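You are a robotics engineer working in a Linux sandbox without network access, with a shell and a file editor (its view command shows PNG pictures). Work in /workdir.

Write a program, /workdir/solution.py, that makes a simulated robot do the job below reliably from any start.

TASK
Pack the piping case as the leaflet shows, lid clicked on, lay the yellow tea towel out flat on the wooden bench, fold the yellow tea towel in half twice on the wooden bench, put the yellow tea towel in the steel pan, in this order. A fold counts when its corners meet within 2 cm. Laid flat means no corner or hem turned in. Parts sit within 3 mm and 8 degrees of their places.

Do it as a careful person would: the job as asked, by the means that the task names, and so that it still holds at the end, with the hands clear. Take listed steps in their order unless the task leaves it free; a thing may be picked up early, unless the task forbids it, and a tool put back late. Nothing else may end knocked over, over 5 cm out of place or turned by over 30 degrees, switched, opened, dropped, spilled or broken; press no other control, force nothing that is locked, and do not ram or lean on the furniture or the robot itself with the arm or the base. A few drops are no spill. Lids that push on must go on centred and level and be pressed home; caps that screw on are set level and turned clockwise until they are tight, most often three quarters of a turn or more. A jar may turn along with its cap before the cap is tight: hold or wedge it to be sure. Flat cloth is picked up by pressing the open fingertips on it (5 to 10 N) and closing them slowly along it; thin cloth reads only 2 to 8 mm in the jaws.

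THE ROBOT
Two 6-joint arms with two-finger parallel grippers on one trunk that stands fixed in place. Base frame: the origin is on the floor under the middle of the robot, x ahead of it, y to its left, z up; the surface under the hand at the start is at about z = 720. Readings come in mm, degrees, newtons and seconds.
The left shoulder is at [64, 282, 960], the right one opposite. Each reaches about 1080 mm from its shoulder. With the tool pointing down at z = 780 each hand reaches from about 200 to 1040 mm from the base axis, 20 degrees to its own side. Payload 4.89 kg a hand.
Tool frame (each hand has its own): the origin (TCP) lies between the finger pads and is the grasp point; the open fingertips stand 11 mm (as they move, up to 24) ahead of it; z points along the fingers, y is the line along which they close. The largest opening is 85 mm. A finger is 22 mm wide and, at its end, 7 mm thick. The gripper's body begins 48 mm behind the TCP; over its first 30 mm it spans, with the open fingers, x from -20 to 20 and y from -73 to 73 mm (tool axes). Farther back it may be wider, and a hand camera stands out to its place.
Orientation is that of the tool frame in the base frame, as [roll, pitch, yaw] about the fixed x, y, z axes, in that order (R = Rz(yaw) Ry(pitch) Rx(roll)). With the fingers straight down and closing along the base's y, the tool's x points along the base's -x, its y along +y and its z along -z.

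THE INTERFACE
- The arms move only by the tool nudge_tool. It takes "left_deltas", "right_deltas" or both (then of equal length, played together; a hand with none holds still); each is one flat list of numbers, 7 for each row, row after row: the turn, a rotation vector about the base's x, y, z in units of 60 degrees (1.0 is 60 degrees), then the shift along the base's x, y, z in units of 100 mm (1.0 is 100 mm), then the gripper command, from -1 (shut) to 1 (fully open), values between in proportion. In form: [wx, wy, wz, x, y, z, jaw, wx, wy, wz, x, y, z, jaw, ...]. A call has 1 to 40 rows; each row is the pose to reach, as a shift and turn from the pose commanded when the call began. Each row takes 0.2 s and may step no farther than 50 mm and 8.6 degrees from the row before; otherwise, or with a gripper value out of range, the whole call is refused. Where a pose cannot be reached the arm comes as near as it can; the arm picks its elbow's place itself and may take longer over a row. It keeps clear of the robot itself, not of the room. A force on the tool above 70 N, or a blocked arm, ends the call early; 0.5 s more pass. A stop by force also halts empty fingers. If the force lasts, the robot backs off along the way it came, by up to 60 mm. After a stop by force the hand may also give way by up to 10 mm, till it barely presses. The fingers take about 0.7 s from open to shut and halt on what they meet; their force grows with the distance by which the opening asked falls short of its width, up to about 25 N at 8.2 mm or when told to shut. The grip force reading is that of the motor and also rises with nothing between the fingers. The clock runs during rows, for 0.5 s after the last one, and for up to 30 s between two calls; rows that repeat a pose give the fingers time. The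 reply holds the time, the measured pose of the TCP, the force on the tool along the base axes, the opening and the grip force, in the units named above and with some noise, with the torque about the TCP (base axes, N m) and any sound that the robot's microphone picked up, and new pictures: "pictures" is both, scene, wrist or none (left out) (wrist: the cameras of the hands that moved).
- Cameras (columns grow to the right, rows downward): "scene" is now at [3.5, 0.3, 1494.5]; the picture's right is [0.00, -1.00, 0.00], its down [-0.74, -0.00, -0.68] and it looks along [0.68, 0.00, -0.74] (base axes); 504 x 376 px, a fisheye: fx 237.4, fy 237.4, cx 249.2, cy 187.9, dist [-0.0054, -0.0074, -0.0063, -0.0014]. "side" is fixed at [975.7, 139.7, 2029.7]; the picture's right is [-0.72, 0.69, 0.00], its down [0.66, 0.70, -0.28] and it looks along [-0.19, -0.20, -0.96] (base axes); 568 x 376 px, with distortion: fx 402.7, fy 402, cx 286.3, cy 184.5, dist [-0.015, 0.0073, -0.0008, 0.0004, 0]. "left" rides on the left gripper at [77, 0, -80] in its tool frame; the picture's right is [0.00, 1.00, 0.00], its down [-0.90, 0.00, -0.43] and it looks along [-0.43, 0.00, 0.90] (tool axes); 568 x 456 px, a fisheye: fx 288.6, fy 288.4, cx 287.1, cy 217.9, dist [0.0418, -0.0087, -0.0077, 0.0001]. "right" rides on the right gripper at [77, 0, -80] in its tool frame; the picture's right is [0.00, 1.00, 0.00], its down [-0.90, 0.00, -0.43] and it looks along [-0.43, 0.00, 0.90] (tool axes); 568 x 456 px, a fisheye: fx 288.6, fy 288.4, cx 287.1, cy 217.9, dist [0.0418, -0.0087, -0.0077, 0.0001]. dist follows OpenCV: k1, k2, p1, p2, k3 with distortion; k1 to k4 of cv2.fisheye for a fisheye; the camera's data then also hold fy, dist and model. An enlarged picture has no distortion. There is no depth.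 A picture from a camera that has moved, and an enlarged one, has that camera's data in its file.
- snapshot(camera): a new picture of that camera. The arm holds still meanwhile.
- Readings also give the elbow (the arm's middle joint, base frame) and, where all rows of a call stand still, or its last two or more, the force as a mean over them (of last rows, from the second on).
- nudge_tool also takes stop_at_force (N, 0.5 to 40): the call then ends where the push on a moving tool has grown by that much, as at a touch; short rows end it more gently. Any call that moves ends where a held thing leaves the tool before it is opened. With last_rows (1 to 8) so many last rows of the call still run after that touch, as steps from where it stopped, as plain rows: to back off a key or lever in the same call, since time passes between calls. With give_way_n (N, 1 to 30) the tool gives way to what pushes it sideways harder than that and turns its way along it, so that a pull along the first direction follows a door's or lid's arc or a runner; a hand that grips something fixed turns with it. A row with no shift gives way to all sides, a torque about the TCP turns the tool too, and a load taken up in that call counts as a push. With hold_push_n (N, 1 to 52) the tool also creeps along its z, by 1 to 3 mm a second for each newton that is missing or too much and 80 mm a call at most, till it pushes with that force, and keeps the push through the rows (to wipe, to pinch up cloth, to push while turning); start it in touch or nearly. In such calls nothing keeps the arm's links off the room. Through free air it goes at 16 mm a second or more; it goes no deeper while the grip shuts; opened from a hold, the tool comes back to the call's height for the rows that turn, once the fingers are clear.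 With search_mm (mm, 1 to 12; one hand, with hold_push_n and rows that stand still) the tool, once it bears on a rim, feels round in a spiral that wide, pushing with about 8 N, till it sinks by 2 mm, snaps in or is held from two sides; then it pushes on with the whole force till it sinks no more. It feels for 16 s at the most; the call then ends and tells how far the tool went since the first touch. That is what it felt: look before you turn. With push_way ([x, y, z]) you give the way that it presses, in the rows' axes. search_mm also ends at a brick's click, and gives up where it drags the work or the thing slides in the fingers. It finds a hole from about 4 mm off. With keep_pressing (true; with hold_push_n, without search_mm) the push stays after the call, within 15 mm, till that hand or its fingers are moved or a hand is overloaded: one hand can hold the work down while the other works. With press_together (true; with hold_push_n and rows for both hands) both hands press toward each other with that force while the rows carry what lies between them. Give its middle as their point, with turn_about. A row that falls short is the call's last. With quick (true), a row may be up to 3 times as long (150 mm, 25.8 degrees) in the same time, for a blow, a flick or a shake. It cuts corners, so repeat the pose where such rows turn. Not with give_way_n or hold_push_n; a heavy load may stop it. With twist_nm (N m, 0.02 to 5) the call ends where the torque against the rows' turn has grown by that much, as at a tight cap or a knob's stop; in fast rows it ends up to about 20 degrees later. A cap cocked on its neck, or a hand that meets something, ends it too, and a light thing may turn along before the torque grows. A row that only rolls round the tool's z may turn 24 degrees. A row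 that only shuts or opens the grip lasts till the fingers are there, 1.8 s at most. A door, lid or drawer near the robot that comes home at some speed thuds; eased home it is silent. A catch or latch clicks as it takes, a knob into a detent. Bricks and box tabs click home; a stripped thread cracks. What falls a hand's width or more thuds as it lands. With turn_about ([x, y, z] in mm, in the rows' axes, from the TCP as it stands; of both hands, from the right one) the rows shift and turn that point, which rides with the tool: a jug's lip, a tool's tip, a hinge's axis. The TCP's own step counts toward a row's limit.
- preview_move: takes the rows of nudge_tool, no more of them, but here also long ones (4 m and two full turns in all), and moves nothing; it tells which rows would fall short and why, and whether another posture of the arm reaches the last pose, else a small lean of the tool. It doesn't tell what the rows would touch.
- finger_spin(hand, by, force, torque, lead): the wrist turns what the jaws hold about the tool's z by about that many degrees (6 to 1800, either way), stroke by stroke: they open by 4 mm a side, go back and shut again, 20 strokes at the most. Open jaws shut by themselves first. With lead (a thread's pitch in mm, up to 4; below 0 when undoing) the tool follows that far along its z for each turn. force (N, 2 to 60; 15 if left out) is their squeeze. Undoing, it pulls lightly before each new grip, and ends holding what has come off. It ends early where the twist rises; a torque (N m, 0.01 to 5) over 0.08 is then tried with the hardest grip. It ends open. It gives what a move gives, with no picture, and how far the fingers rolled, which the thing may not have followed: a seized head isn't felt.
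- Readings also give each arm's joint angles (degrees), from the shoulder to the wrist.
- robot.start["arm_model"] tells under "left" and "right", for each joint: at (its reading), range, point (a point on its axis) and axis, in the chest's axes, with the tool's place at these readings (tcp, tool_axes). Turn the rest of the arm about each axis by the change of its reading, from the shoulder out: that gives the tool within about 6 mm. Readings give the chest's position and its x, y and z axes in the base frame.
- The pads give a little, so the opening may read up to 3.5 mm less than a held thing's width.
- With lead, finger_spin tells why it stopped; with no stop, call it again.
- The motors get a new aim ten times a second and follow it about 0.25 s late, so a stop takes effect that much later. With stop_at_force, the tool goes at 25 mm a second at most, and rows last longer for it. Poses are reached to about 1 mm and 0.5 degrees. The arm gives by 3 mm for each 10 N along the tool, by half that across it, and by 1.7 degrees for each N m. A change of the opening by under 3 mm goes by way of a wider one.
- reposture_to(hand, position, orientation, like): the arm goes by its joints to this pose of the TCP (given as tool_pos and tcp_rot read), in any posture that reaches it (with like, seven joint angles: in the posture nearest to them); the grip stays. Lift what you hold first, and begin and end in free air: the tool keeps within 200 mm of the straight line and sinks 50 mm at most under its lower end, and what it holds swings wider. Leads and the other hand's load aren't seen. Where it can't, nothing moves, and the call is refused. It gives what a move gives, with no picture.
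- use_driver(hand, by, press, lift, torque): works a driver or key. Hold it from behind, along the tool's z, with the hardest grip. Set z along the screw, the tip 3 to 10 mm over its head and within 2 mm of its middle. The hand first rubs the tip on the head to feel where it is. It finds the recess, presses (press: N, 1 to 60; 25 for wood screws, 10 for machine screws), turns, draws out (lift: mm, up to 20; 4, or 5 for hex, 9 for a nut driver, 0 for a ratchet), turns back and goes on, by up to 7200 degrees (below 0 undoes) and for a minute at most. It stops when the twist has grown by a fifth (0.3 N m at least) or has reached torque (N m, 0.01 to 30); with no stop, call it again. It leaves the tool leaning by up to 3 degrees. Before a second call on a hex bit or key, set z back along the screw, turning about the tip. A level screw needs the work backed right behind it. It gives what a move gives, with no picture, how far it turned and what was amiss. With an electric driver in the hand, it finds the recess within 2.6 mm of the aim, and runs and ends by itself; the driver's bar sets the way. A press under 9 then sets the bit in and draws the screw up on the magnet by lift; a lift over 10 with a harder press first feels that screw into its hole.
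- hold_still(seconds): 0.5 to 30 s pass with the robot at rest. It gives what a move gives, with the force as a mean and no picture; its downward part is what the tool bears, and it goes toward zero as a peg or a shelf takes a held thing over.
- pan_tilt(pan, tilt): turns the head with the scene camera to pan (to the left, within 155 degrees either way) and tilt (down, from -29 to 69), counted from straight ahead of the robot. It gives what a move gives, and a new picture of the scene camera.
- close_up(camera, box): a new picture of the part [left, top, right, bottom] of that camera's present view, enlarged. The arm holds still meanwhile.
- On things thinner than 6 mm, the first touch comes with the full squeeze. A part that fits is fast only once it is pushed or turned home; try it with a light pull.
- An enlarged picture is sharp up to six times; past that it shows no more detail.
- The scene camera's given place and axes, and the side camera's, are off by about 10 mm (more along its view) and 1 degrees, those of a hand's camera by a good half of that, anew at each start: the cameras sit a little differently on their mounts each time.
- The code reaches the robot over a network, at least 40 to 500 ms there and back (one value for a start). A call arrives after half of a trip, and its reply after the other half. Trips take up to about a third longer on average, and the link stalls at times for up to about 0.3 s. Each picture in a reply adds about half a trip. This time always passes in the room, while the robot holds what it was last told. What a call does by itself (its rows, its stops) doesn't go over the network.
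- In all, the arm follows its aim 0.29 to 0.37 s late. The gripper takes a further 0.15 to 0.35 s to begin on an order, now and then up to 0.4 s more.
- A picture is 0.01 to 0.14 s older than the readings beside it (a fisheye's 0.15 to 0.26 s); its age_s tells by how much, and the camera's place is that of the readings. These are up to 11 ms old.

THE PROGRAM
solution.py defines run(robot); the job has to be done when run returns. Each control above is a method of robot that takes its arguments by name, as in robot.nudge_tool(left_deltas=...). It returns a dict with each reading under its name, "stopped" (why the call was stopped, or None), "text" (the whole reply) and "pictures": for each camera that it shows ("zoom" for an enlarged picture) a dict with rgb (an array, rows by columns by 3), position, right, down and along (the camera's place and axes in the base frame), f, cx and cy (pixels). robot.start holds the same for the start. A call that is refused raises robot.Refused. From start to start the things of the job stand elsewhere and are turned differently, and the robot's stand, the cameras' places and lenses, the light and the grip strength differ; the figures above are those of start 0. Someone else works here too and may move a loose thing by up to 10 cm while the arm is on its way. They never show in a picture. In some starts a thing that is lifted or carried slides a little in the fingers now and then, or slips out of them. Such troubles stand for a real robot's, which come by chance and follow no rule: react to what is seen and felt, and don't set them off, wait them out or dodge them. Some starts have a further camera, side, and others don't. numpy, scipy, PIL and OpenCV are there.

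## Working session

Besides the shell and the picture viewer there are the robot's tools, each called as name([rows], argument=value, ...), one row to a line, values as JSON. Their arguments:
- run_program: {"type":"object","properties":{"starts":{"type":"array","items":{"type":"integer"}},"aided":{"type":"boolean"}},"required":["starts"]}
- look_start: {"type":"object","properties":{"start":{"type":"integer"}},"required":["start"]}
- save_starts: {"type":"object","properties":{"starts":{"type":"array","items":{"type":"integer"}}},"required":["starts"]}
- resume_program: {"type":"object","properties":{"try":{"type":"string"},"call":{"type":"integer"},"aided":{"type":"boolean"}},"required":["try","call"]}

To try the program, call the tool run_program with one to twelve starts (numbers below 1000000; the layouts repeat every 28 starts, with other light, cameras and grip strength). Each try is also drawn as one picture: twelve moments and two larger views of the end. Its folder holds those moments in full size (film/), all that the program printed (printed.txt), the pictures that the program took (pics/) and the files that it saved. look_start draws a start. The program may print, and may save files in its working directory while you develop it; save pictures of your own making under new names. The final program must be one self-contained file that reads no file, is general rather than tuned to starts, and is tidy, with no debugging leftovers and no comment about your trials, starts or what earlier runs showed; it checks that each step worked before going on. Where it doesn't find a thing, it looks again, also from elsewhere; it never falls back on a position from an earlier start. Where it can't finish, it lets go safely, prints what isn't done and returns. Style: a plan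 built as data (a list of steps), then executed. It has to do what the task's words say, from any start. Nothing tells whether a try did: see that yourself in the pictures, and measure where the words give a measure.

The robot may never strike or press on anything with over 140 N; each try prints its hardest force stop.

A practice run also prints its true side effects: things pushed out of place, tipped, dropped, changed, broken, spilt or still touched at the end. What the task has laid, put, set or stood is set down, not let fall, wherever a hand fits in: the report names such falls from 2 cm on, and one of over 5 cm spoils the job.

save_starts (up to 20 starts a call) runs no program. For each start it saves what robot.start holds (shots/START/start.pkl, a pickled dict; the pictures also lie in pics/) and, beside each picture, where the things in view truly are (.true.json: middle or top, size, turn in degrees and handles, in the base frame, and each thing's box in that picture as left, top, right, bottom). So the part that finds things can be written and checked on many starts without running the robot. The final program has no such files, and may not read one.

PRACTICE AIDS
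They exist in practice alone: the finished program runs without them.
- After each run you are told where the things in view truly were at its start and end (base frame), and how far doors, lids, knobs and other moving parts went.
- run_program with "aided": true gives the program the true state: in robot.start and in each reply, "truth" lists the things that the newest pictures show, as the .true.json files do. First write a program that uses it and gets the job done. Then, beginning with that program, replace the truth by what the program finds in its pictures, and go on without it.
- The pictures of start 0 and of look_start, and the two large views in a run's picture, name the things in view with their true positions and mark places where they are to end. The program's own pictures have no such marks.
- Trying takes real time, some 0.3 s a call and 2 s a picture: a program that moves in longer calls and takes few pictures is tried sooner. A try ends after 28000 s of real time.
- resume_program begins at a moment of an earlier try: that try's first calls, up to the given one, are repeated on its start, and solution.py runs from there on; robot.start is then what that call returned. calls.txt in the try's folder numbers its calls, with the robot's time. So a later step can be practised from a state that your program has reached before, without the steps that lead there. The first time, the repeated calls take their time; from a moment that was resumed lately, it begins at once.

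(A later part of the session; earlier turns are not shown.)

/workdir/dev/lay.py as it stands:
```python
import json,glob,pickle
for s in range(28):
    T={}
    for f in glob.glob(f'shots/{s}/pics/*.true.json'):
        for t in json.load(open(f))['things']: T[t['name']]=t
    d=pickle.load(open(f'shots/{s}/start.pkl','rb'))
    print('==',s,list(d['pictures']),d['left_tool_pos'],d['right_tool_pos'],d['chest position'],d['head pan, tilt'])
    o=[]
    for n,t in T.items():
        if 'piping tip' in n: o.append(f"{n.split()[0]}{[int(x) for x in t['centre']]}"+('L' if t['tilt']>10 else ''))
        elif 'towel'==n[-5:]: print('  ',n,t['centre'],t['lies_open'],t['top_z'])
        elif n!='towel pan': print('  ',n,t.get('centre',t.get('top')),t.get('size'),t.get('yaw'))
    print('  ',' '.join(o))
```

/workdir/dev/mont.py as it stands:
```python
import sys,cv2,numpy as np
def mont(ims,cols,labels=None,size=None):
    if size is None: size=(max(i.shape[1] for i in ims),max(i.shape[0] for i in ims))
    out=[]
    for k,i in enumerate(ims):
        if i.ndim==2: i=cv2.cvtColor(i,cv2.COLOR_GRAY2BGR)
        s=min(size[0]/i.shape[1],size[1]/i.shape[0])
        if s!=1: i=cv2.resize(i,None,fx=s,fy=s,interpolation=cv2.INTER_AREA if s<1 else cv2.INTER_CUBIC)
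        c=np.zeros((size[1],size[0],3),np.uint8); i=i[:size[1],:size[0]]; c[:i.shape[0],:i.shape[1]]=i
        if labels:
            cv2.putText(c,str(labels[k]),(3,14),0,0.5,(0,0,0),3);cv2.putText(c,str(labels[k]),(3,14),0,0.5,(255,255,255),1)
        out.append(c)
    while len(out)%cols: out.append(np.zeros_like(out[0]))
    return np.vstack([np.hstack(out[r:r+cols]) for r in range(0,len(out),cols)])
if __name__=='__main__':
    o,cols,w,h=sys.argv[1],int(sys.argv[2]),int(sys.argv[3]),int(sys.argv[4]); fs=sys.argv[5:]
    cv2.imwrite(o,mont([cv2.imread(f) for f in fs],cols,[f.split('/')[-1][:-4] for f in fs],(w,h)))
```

View /workdir/view/a.png

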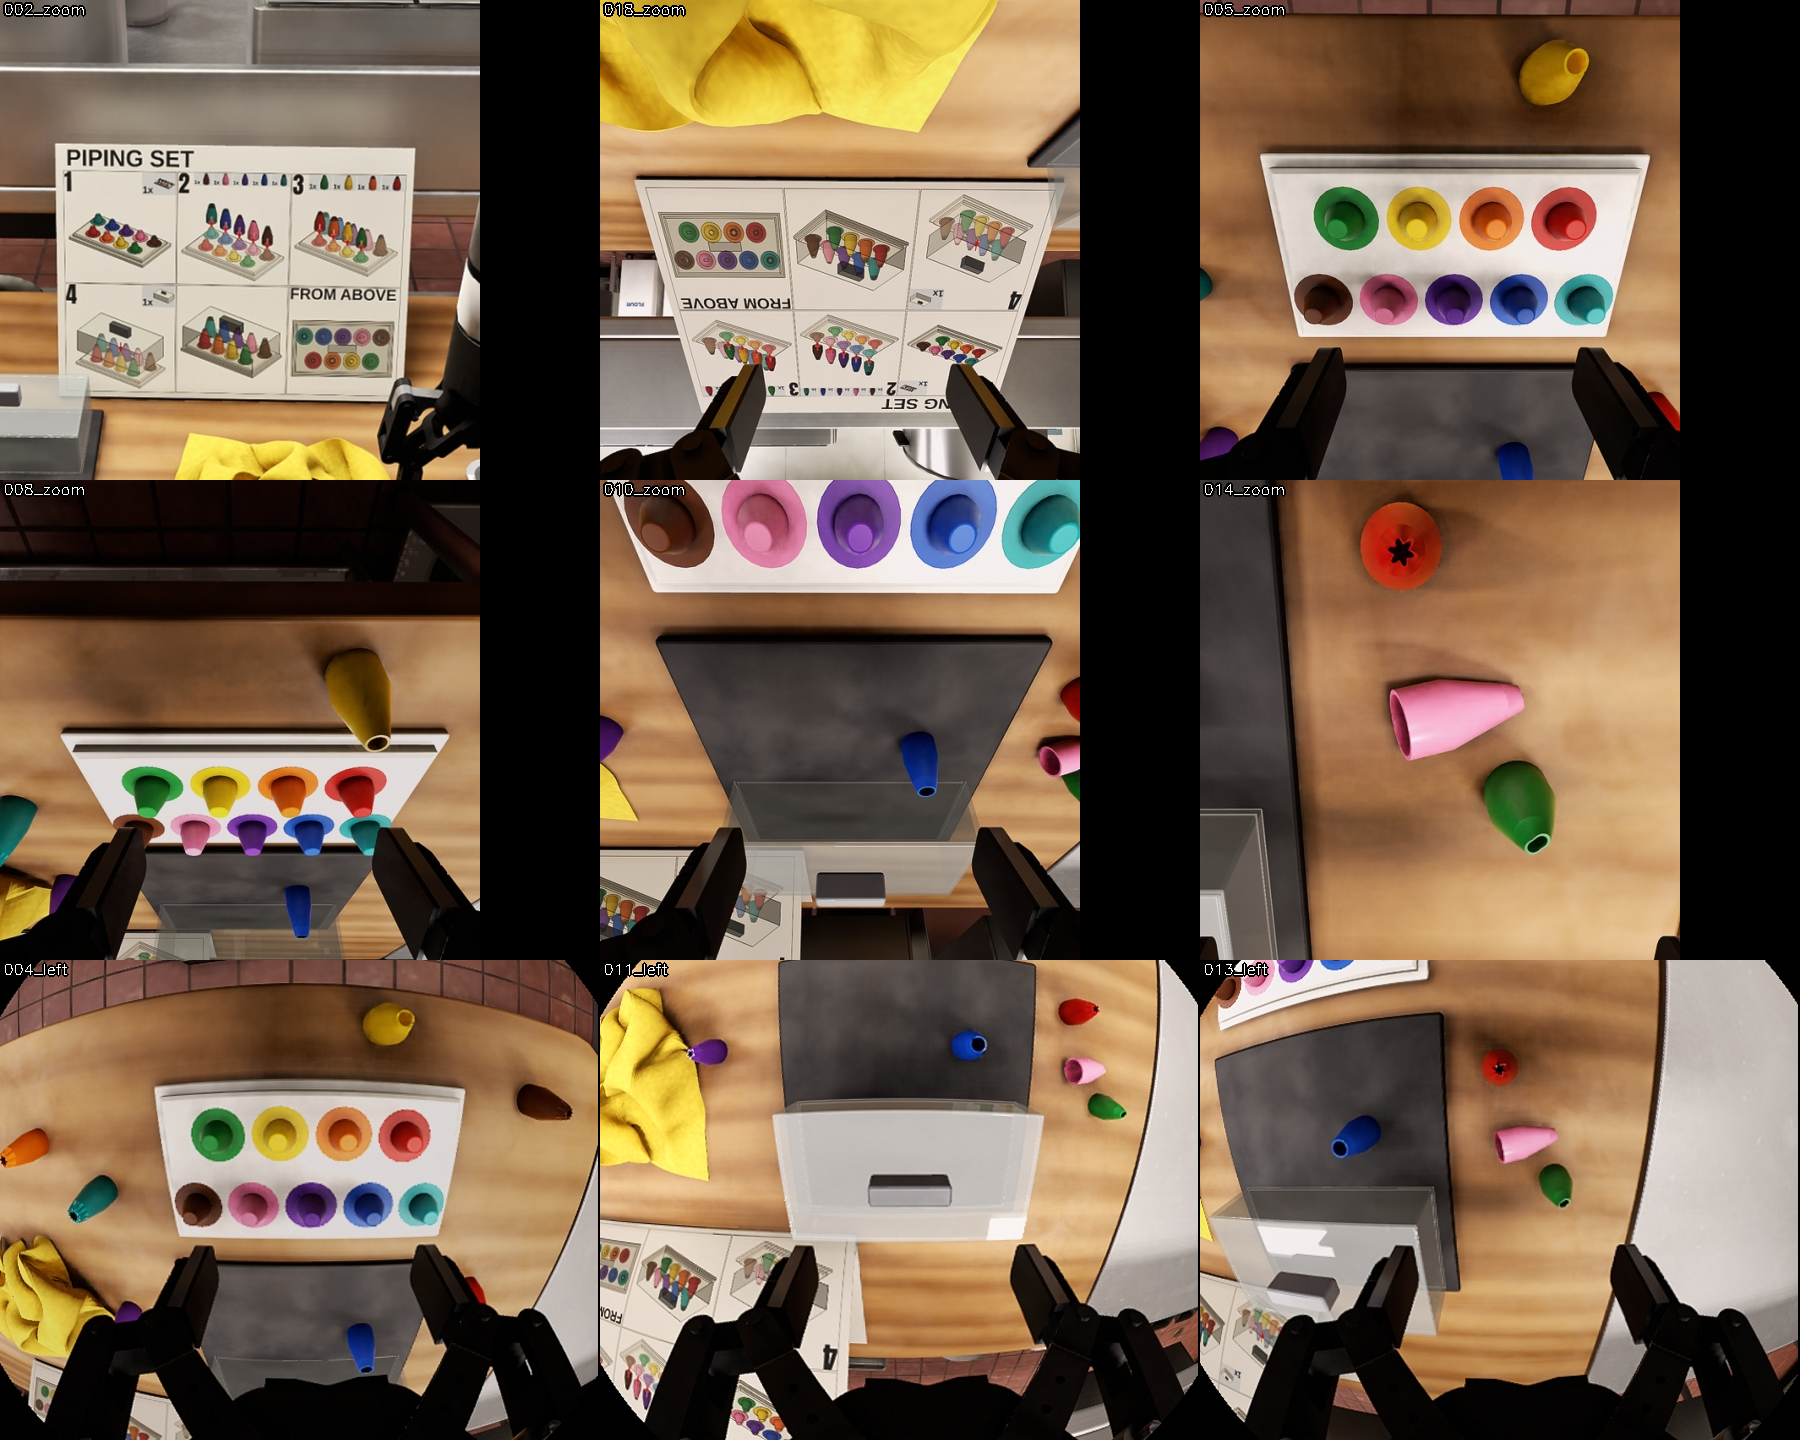

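View /workdir/view/b.png

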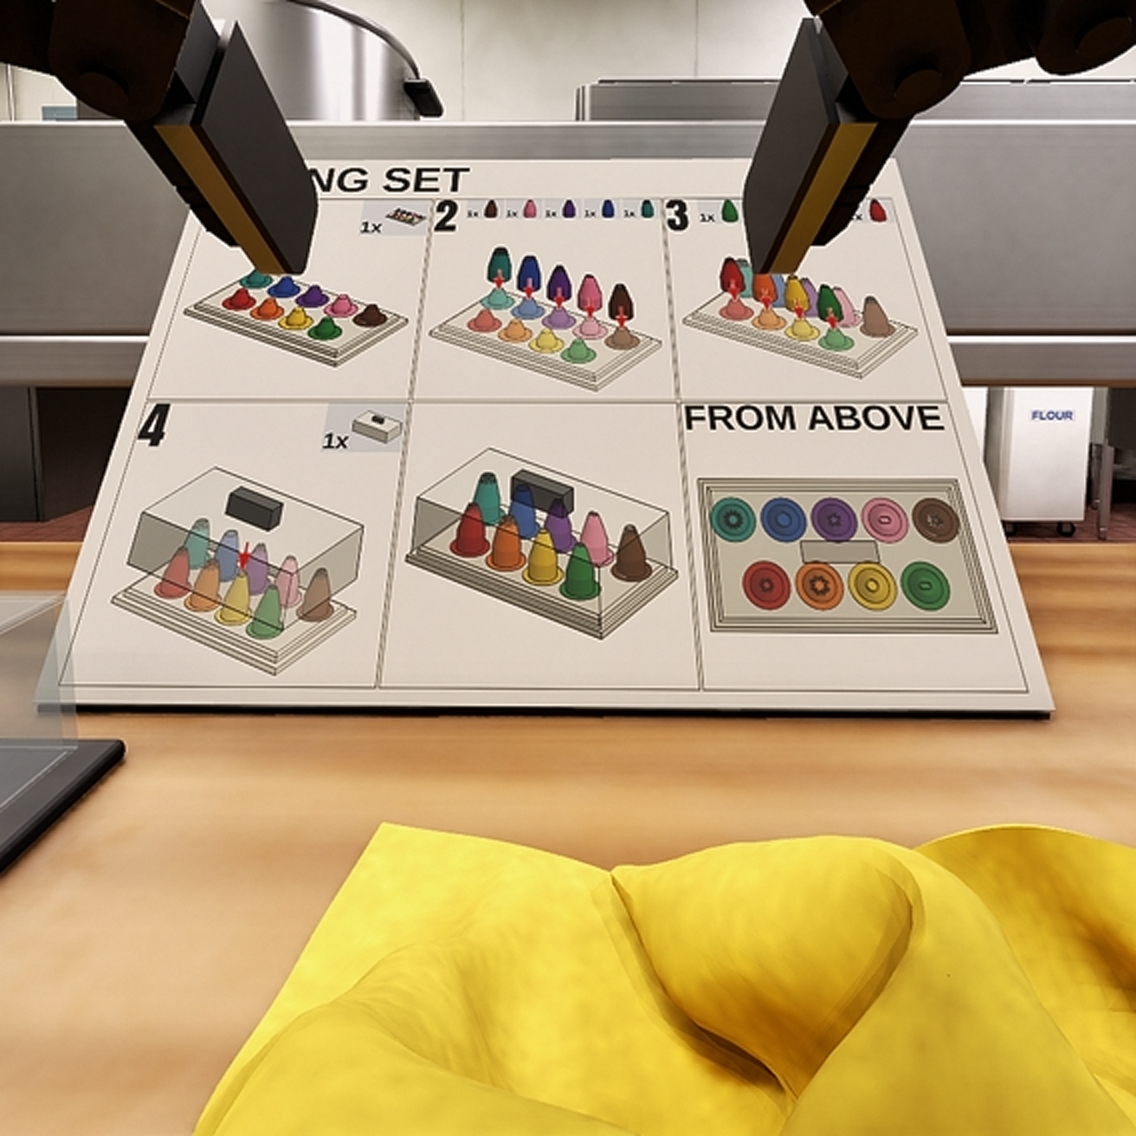

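```bash
cd /workdir; mkdir -p src exp
cat > src/a_base.py <<'E'
import math
import time
from dataclasses import dataclass, field

import cv2
import numpy as np
from scipy import ndimage
from scipy.optimize import least_squares, linear_sum_assignment
from scipy.spatial.transform import Rotation

HANDS = ("left", "right")
UP = np.array([0.0, 0.0, 1.0])
FULL_OPENING = 85.0


class Failed(Exception):
    """A step could not be done."""


# ---------------------------------------------------------------- geometry

def unit(v):
    v = np.asarray(v, float)
    return v / max(np.linalg.norm(v), 1e-9)


def dist(a, b):
    return float(np.linalg.norm(np.asarray(a, float) - np.asarray(b, float)))


def wrap(angle, period=360.0):
    return (angle + period / 2) % period - period / 2


def heading(angle):
    return np.array([math.cos(math.radians(angle)), math.sin(math.radians(angle)), 0.0])


def bearing(v):
    return math.degrees(math.atan2(v[1], v[0]))


def at_height(xy, z):
    return np.array([xy[0], xy[1], z], float)


def turn(axis, angle):
    return Rotation.from_rotvec(unit(axis) * angle, degrees=True).as_matrix()


def turn_between(r0, r1):
    """Rotation vector in degrees, in base axes, that takes r0 to r1."""
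    return Rotation.from_matrix(r1 @ r0.T).as_rotvec(degrees=True)


def pointing_down(yaw, lean=0.0):
    """Tool axes with the camera looking along `yaw`; a positive lean swings the fingers that way."""
    return turn(UP, yaw) @ turn([0, 1, 0], -lean) @ np.diag([-1.0, 1.0, -1.0])


def finger_reach(opening):
    """How far the fingertips stand ahead of the TCP."""
    return 24.0 - 13.0 * (max(opening - 10.0, 0.0) / 75.0) ** 2.2


@dataclass
class Pose:
    p: np.ndarray
    r: np.ndarray

    def shifted(self, by):
        return Pose(self.p + np.asarray(by, float), self.r)

    def advanced(self, by):
        return Pose(self.p + self.r[:, 2] * by, self.r)

    def toward(self, other, share):
        spin = Rotation.from_rotvec(turn_between(self.r, other.r) * share, degrees=True)
        return Pose(self.p + (other.p - self.p) * share, spin.as_matrix() @ self.r)

    def to_base(self, points):
        return np.asarray(points, float) @ self.r.T + self.p

    def to_local(self, points):
        return (np.asarray(points, float) - self.p) @ self.r
E
cat > exp/e0lib.py <<'E'

class R0:
    def __init__(s, robot):
        s.robot=robot; s.last=robot.start; s.jaw={h:(85. if robot.start[h+'_gripper_width']>8 else 0.) for h in HANDS}
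        for h in HANDS:
            if s.jaw[h]: s.jaw[h]=robot.start[h+'_gripper_width']
        s.t0=time.time(); s.truth={}; s.take(robot.start)
    def take(s,r):
        if 'left_tool_pos' in r: s.last=r
        tr=r.get('truth')
        if tr:
            for t in (tr['things'] if isinstance(tr,dict) else tr): s.truth[t['name']]=t
        return r
    def pose(s,h):
        return Pose(np.array(s.last[h+'_tool_pos']),Rotation.from_euler('xyz',s.last[h+'_tcp_rot'],degrees=True).as_matrix())
    def move(s,paths,speed=45,spin=8,settle=0,pictures='none',**kw):
        # paths: hand -> list of (Pose, jaw or None[, minrows])
        cur={h:s.pose(h) for h in paths}; st=dict(cur); rows={h:[] for h in paths}
        for k in range(len(next(iter(paths.values())))):
            n=1
            for h in paths:
                w=paths[h][k]; P=w[0] or cur[h]
                n=max(n,math.ceil(dist(P.p,cur[h].p)/speed),math.ceil(np.linalg.norm(turn_between(cur[h].r,P.r))/spin),w[2] if len(w)>2 else 1)
            for h in paths:
                w=paths[h][k]; P=w[0] or cur[h]; j0=s.jaw[h]; j1=j0 if w[1] is None else w[1]
                for i in range(1,n+1): rows[h].append((cur[h].toward(P,i/n),j0+(j1-j0)*i/n))
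                cur[h]=P; s.jaw[h]=j1
        for h in paths: rows[h]+=[rows[h][-1]]*settle
        N=len(next(iter(rows.values())))
        for a in range(0,N,40):
            args={}
            for h in paths:
                o=[]
                for P,j in rows[h][a:a+40]: o+=list(turn_between(st[h].r,P.r)/60)+list((P.p-st[h].p)/100)+[min(1,j/42.5-1)]
                args[h+'_deltas']=[float(x) for x in o]; st[h]=rows[h][min(a+40,N)-1][0]
            t=time.time(); ts=s.last['time']
            r=s.take(s.robot.nudge_tool(pictures=pictures if a+40>=N else 'none',**args,**kw))
            print(f"[{r['time']:.1f} +{r['time']-ts:.1f} real {time.time()-t:.1f}]",*[f"{h[0]} {r[h+'_tool_pos']} F{r.get(h+'_mean force',r[h+'_ft_force'])} w{r[h+'_gripper_width']} g{r[h+'_finger_force']}" for h in paths],r['stopped'] or '',
                  [k+':'+str(v) for k,v in r.items() if not k.startswith(('left','right','chest','head')) and k not in('text','pictures','time','stopped','truth')])
            if r['stopped']: break
        return r
    def zoom(s,cam,box):
        r=s.take(s.robot.close_up(camera=cam,box=box)); s.tw(); return r
    def tw(s):
        t=s.truth.get('yellow tea towel')
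        if t: print('   towel',t['own_corners'],t['lies_open'],t['top_z'])
E
cat > dev/build.py <<'E'
import sys,glob
fs=sys.argv[1:]
src=sorted(glob.glob('/workdir/src/*.py'))
if fs and fs[0]=='-b': src=src[:1]; fs=fs[1:]
txt='\n\n'.join(open(f).read().rstrip('\n')+'\n' for f in src+['/workdir/exp/'+f+'.py' for f in fs])
open('/workdir/solution.py','w').write(txt); compile(txt,'solution.py','exec'); print(len(txt.splitlines()),'lines')
E
cat > exp/e1.py <<'E'
def run(robot):
    import os; print(os.getcwd(), os.path.exists('/workdir/src'), os.cpu_count())
    g=R0(robot); D=pointing_down(0); H='right'
    print(type(robot.start.get('truth')))
    r=robot.preview_move(right_deltas=[0,0,0,3,0,0,1, 0,0,0,7,0,0,1]); print({k:v for k,v in r.items()})
    for w in (85,60,40,24,0):
        g.move({H:[(Pose(np.array([540,-150,720+finger_reach(w)+8.]),D),w)]},settle=3)
        g.move({H:[(Pose(np.array([540,-150,720+finger_reach(w)-6.]),D),w)]},speed=1.5,stop_at_force=3)
        g.move({H:[(None,w,3)]})
        g.move({H:[(g.pose(H).shifted([0,0,15]),w)]})
    g.move({H:[(Pose(np.array([540,-150,900.]),D),60),(Pose(np.array([749,-59,850.]),D),60)]},pictures='wrist')
    g.move({H:[(Pose(np.array([749,-59,755.]),D),60)]},speed=15,pictures='wrist')
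    g.move({H:[(None,0,5),(None,0,3)]},pictures='wrist')
    g.move({H:[(Pose(np.array([700,-59,1150.]),D),0)]},speed=40,settle=5,pictures='both')
    g.zoom('scene',[190,70,330,210])
    g.move({H:[(Pose(np.array([560,-59,1150.]),D),0),(Pose(np.array([560,-59,1020.]),D),0),(Pose(np.array([860,-59,770.]),D),0),(None,60,3),(Pose(np.array([760,-59,1000.]),D),85)]},speed=30,pictures='wrist')
    g.tw()
    print(time.time()-g.t0)
E
python3 dev/build.py -b e0lib e1
```

```text
153 lines
```

run_program(starts=[0], aided=true)

```text
start 0: the program ran to its end; ended at 59 s after 27 calls; force stops 0; side effects: none; picture: runs/004_start0/film.png
truly, at the start (base frame, mm): piping case middle [588.0, 245.0, 736.0], turned -90.0 degrees; red piping tip middle [707.0, 393.0, 741.0], turned -164.0 degrees; orange piping tip middle [564.0, 24.0, 741.0], turned -38.0 degrees; yellow piping tip middle [498.0, 287.0, 741.0], turned 143.0 degrees; green piping tip middle [792.0, 435.0, 741.0], turned -49.0 degrees; teal piping tip middle [606.0, 85.0, 741.0], turned -19.0 degrees; blue piping tip middle [749.0, 293.0, 749.0], turned 7.0 degrees; purple piping tip middle [741.0, 67.0, 741.0], turned 118.0 degrees; pink piping tip middle [758.0, 413.0, 730.0], turned -162.0 degrees; brown piping tip middle [534.0, 405.0, 741.0], turned 171.0 degrees; case lid middle [848.0, 245.0, 769.0], turned -90.0 degrees; yellow tea towel middle [749.0, -59.0, 742.0], its own corners [[742.0, -10.0, 721.0], [664.0, -95.0, 721.0], [774.0, -170.0, 721.0], [873.0, 30.0, 721.0]], 29% lying open; wooden bench top [821.0, -90.0, 720.0], turned 90.0 degrees; towel pan top [668.0, -402.0, 724.0], turned -80.0 degrees; steel pan middle [668.0, -402.0, 740.0], turned -80.0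 degrees; black pastry board middle [788.0, 245.0, 724.0], turned -90.0 degrees
truly, at the end (base frame, mm): piping case middle [588.0, 245.0, 736.0], turned -90.0 degrees; red piping tip middle [707.0, 393.0, 741.0], turned -164.0 degrees; orange piping tip middle [564.0, 24.0, 741.0], turned -38.0 degrees; yellow piping tip middle [498.0, 287.0, 741.0], turned 143.0 degrees; green piping tip middle [792.0, 435.0, 741.0], turned -49.0 degrees; teal piping tip middle [606.0, 85.0, 741.0], turned -19.0 degrees; blue piping tip middle [749.0, 293.0, 749.0], turned 7.0 degrees; purple piping tip middle [741.0, 67.0, 741.0], turned 118.0 degrees; pink piping tip middle [758.0, 413.0, 730.0], turned -162.0 degrees; brown piping tip middle [534.0, 405.0, 741.0], turned 171.0 degrees; case lid middle [848.0, 245.0, 769.0], turned -90.0 degrees; yellow tea towel middle [833.0, -60.0, 741.0], its own corners [[711.0, -27.0, 730.0], [765.0, -112.0, 723.0], [834.0, -93.0, 721.0], [841.0, -57.0, 721.0]], 19% lying open; wooden bench top [821.0, -90.0, 720.0], turned 90.0 degrees; towel pan top [668.0, -402.0, 724.0], turned -80.0 degrees; piping case leaflet middle [1028.0, -18.0, 853.0], turned -90.0 degrees; black pastry board middle [788.0, 245.0, 724.0], turned -90.0 degrees
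2.4 real 1.2] r [539.9, -149.8, 742.4] F[-1.3, 0.1, 0.0] w40.4 g0.3 stopped in row 8 (right hand): the force on the tool changed by as much as was asked; the commanded pose now lies on the row's line, as far along as the tool got ["stopped in row 8 (right hand):the force on the tool changed by as much as was asked; the commanded pose now lies on the row's line, as far along as the tool got"]
[20.1 +1.5 real 1.1] r [540.0, -149.8, 742.4] F[0.05, -0.29, -0.3] w40.4 g0.1  []
[21.2 +1.1 real 0.6] r [539.0, -149.9, 757.2] F[0.3, 0.0, 0.0] w40.4 g0.1  []
[22.9 +1.7 real 0.8] r [540.1, -150.0, 752.2] F[-0.27, 0.14, 0.05] w24.6 g0.1  []
[25.3 +2.4 real 1.1] r [540.7, -150.1, 743.9] F[-0.3, 0.2, 0.5] w24.6 g0.2 stopped in row 8 (right hand): the force on the tool changed by as much as was asked; the commanded pose now lies on the row's line, as far along as the tool got ["stopped in row 8 (right hand):the force on the tool changed by as much as was asked; the commanded pose now lies on the row's line, as far along as the tool got"]
[26.8 +1.5 real 1.1] r [540.7, -150.1, 743.9] F[0.15, -0.19, 0.34] w24.6 g0.1  []
[27.9 +1.1 real 0.5] r [540.4, -150.0, 758.4] F[-0.3, -0.6, -0.1] w24.6 g0.1  []
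[29.6 +1.7 real 0.8] r [539.6, -150.1, 752.9] F[0.21, -0.01, -0.01] w0.0 g17.8  []
[32.0 +2.4 real 1.2] r [540.5, -150.3, 743.9] F[-0.4, -0.4, 0.7] w0.0 g18.2 stopped in row 8 (right hand): the force on the tool changed by as much as was asked; the commanded pose now lies on the row's line, as far along as the tool got ["stopped in row 8 (right hand):the force on the tool changed by as much as was asked; the commanded pose now lies on the row's line, as far along as the tool got"]
[33.5 +1.5 real 1.1] r [540.4, -150.3, 743.9] F[0.13, -0.03, 0.41] w0.0 g18.4  []
[34.6 +1.1 real 0.6] r [539.9, -149.6, 759.2] F[0.1, -0.1, -1.0] w0.0 g18.5  []
[37.5 +2.9 real 2.4] r [750.1, -59.6, 849.3] F[0.5, 0.4, 0.6] w60.1 g0.1  []
[40.0 +2.5 real 4.3] r [748.8, -58.8, 755.2] F[-0.1, -1.0, 0.9] w60.1 g0.1  []
[44.6 +4.6 real 13.7] r [749.3, -58.0, 757.9] F[-0.06, 0.26, 3.34] w7.1 g22.4  []
[48.7 +4.1 real 14.5] r [698.7, -60.4, 1147.6] F[-0.36, -0.24, 0.21] w5.7 g18.6  []
   towel [[731.0, -18.0, 905.0], [666.0, -105.0, 1014.0], [750.0, -94.0, 978.0], [777.0, -61.0, 985.0]] 0.12 1155.0
[58.8 +10.1 real 23.5] r [760.2, -59.3, 999.4] F[0.1, 0.1, -0.2] w85.0 g0.0  []
   towel [[711.0, -27.0, 730.0], [765.0, -112.0, 723.0], [834.0, -93.0, 721.0], [841.0, -57.0, 721.0]] 0.19 792.0
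79.64850401878357
```

```bash
cd /workdir; R=runs/004_start0; cut -c1-260 $R/printed.txt | head -20; ls $R/pics | grep png | tr '\n' ' '; python3 dev/mont.py view/a.png 3 568 456 $(ls $R/pics/*.png | tail -n +5)
```

```text
/workdir/runs/004_start0 True 2
<class 'list'>
{'stopped': None, 'text': 'right hand would fall short: row 2 (row 2: joint 3 at its end (1 is at the shoulder); short by 314.0 mm and 0.0 degrees; no clear posture reaches the last pose from here)', 'right hand would fall short': 'row 2 (row 2: joint 3 at its
[2.9 +2.9 real 1.4] r [539.6, -150.7, 738.9] F[0.76, 0.42, -0.42] w84.8 g0.1  []
[5.3 +2.4 real 1.2] r [540.0, -150.0, 730.8] F[-0.4, 0.6, 0.3] w84.8 g0.4 stopped in row 8 (right hand): the force on the tool changed by as much as was asked; the commanded pose now lies on the row's line, as far along as the tool got ["stopped in row 8 (righ
[6.8 +1.5 real 1.3] r [540.0, -150.1, 730.8] F[0.0, -0.15, 0.33] w84.8 g0.2  []
[7.9 +1.1 real 0.6] r [539.9, -150.0, 745.2] F[1.4, -0.4, -0.7] w84.8 g0.0  []
[9.6 +1.7 real 0.8] r [540.0, -150.0, 747.4] F[-0.19, -0.13, -0.21] w60.4 g0.1  []
[11.9 +2.3 real 1.2] r [540.3, -150.0, 738.8] F[0.1, 0.0, 0.6] w60.4 g0.0 stopped in row 8 (right hand): the force on the tool changed by as much as was asked; the commanded pose now lies on the row's line, as far along as the tool got ["stopped in row 8 (righ
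[13.4 +1.5 real 1.1] r [540.3, -150.0, 738.8] F[0.2, 0.01, 0.1] w60.4 g0.1  []
[14.5 +1.1 real 0.6] r [540.2, -149.8, 754.1] F[-0.3, 0.1, -0.1] w60.4 g0.2  []
[16.2 +1.7 real 0.8] r [540.5, -149.9, 750.2] F[-0.02, 0.22, -0.18] w40.4 g0.1  []
[18.6 +2.4 real 1.2] r [539.9, -149.8, 742.4] F[-1.3, 0.1, 0.0] w40.4 g0.3 stopped in row 8 (right hand): the force on the tool changed by as much as was asked; the commanded pose now lies on the row's line, as far along as the tool got ["stopped in row 8 (rig
[20.1 +1.5 real 1.1] r [540.0, -149.8, 742.4] F[0.05, -0.29, -0.3] w40.4 g0.1  []
[21.2 +1.1 real 0.6] r [539.0, -149.9, 757.2] F[0.3, 0.0, 0.0] w40.4 g0.1  []
[22.9 +1.7 real 0.8] r [540.1, -150.0, 752.2] F[-0.27, 0.14, 0.05] w24.6 g0.1  []
[25.3 +2.4 real 1.1] r [540.7, -150.1, 743.9] F[-0.3, 0.2, 0.5] w24.6 g0.2 stopped in row 8 (right hand): the force on the tool changed by as much as was asked; the commanded pose now lies on the row's line, as far along as the tool got ["stopped in row 8 (rig
[26.8 +1.5 real 1.1] r [540.7, -150.1, 743.9] F[0.15, -0.19, 0.34] w24.6 g0.1  []
[27.9 +1.1 real 0.5] r [540.4, -150.0, 758.4] F[-0.3, -0.6, -0.1] w24.6 g0.1  []
[29.6 +1.7 real 0.8] r [539.6, -150.1, 752.9] F[0.21, -0.01, -0.01] w0.0 g17.8  []
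000_left.png 000_right.png 000_scene.png 000_side.png 027_right.png 029_right.png 030_right.png 032_right.png 032_scene.png 033_zoom.png 034_right.png 
```

View /workdir/view/a.png

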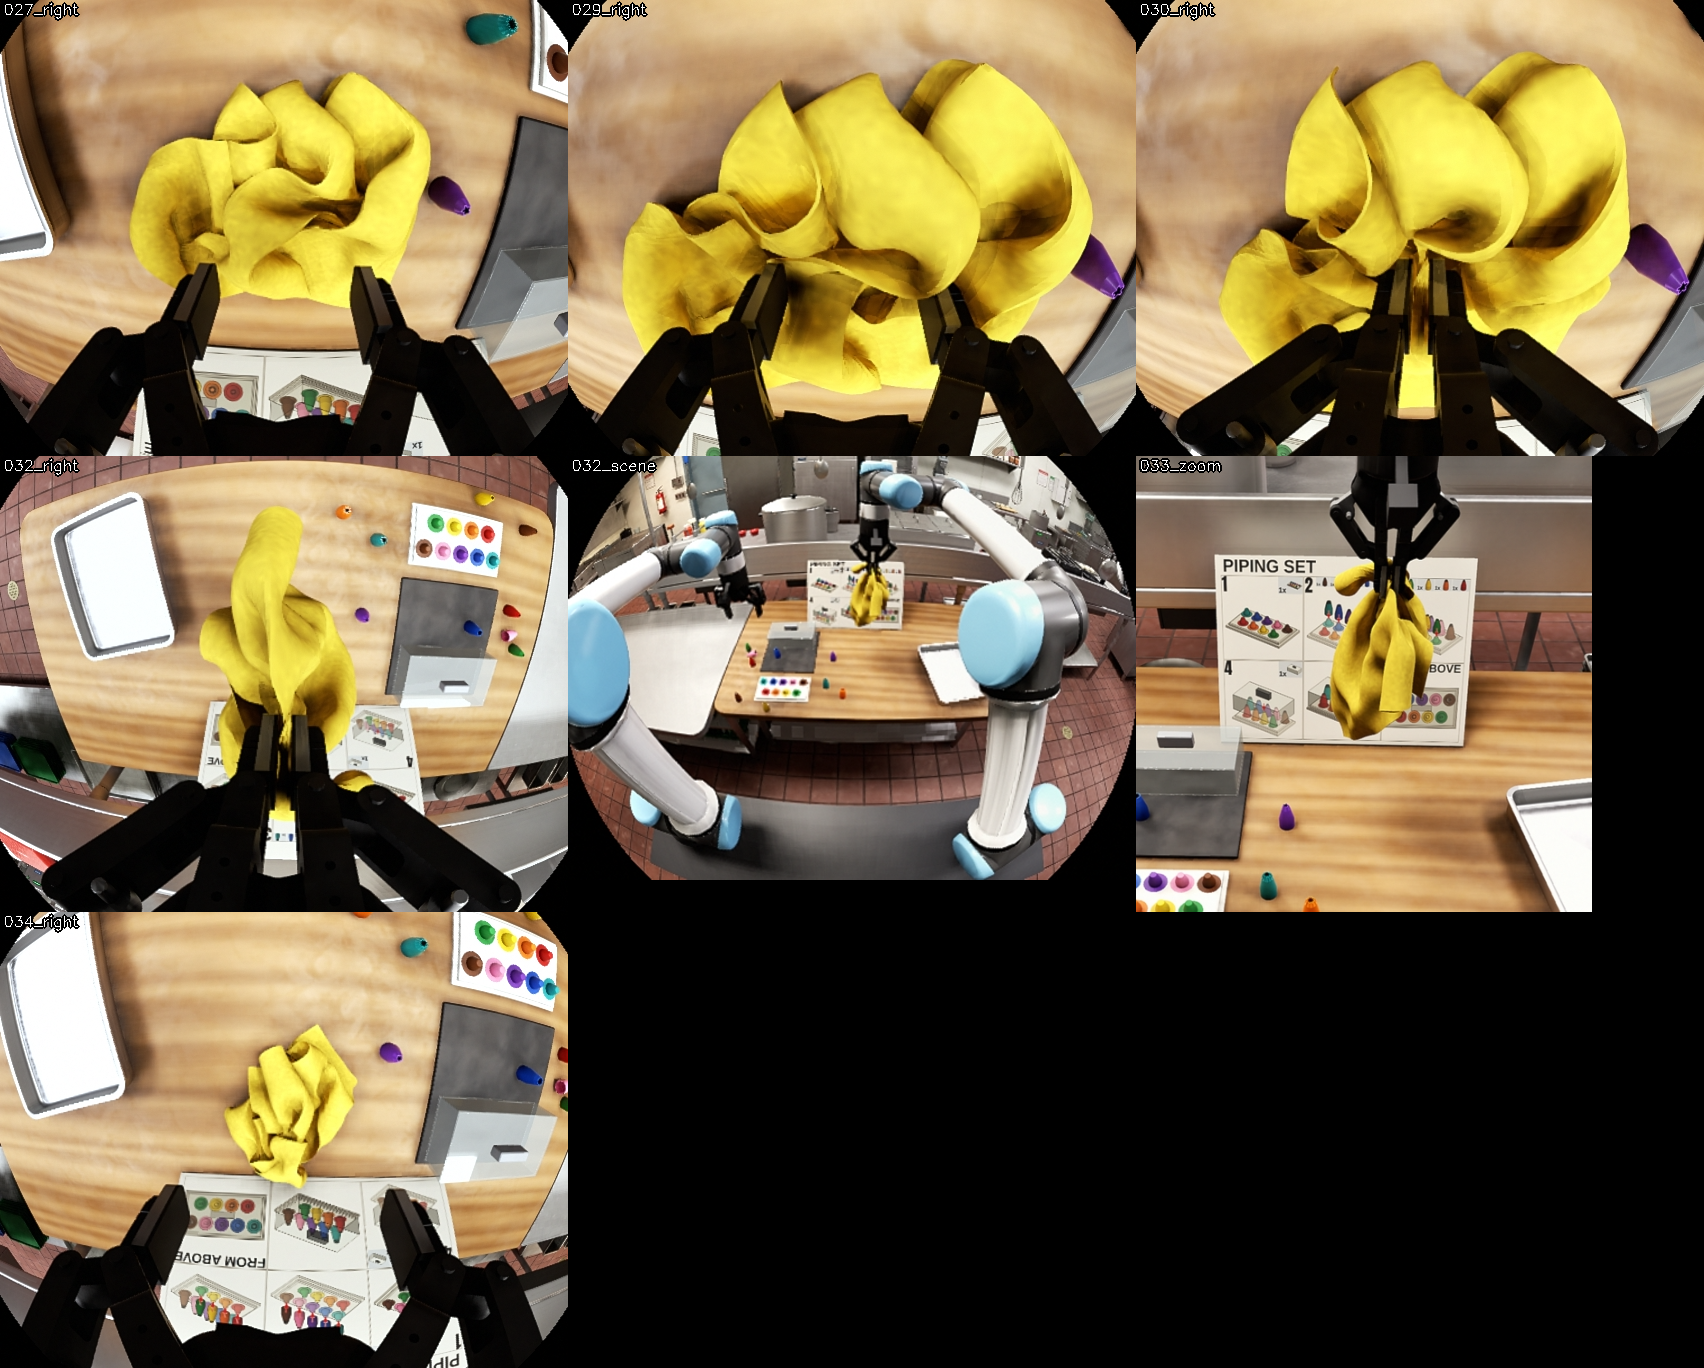

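```bash
cd /workdir; sed -i 's/return 24.0 - 13.0 \* (max(opening - 10.0, 0.0) \/ 75.0) \*\* 2.2/return 24.0 - 13.2 * (max(opening - 12.0, 0.0) \/ 73.0) ** 2.2/' src/a_base.py
python3 - <<'E'
s=open('exp/e0lib.py').read()
s=s.replace("r['stopped'] or '',","(r['stopped'] or '')[:70],").replace("not k.startswith(('left','right','chest','head'))","not k.startswith(('left','right','chest','head','stopped'))")
open('exp/e0lib.py','w').write(s)
E
cat >> exp/e0lib.py <<'E'
    def corners(s): return np.array(s.truth['yellow tea towel']['own_corners'])
    def mid(s): return np.array(s.truth['yellow tea towel']['centre'])
    def pinch(s,H,p,yaw,w=36,f=6):
        D=pointing_down(yaw)
        s.move({H:[(Pose(at_height(p,860),D),w),(Pose(at_height(p,720+finger_reach(w)+12),D),w)]},pictures='none')
        s.move({H:[(Pose(at_height(p,720+finger_reach(w)-6),D),w)]},speed=3,stop_at_force=4)
        s.move({H:[(None,w,2),(None,0,6),(None,0,2)]},hold_push_n=f,pictures='none')
        s.move({H:[(s.pose(H).shifted([0,0,40]),0)]},speed=15,pictures='wrist')
    def top(s,H,c,z=1030):
        s.move({H:[(Pose(at_height([c[0]-50,c[1]],z),pointing_down(0,-10)),85)]},pictures='wrist',settle=1); s.tw()
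E
cat > exp/e2.py <<'E'
def run(robot):
    g=R0(robot); D=pointing_down(0); H='right'
    B=np.array(g.truth['wooden bench']['top']); W=B+[-130,30,0]
    g.move({'left':[(Pose(at_height(W+[-100,450,0],1050),D),85)]})
    g.top(H,g.mid())
    for it in range(3):
        C=g.corners(); m=g.mid()
        k=np.argmax(np.linalg.norm((C-m)[:,:2],axis=1)-(C[:,2]-720))
        n=unit((m-C[k])*[1,1,0])
        along= it!=1
        yaw=wrap(bearing(n)+(90 if along else 0),180)
        print('corner',k,C[k],'yaw',yaw,'along',along)
        g.pinch(H,C[k]+n*(10 if along else 20),yaw)
        g.move({H:[(Pose(at_height(g.pose(H).p,950),g.pose(H).r),0),(Pose(at_height(W,1250),D),0)]},settle=4)
        g.zoom('scene',[170,50,330,210])
        sg=1 if it%2 else -1
        g.move({H:[(Pose(at_height(W+[0,-sg*170,0],1230),D),0),(Pose(at_height(W+[0,-sg*170,0],1130),D),0),(Pose(at_height(W+[0,sg*60,0],830),D),0),(Pose(at_height(W+[0,sg*190,0],755),D),0),(None,50,3),(Pose(at_height(W+[0,sg*200,0],850),D),50)]},speed=40)
        g.top(H,W)
    print(time.time()-g.t0)
E
python3 dev/build.py -b e0lib e2
```

```text
164 lines
```

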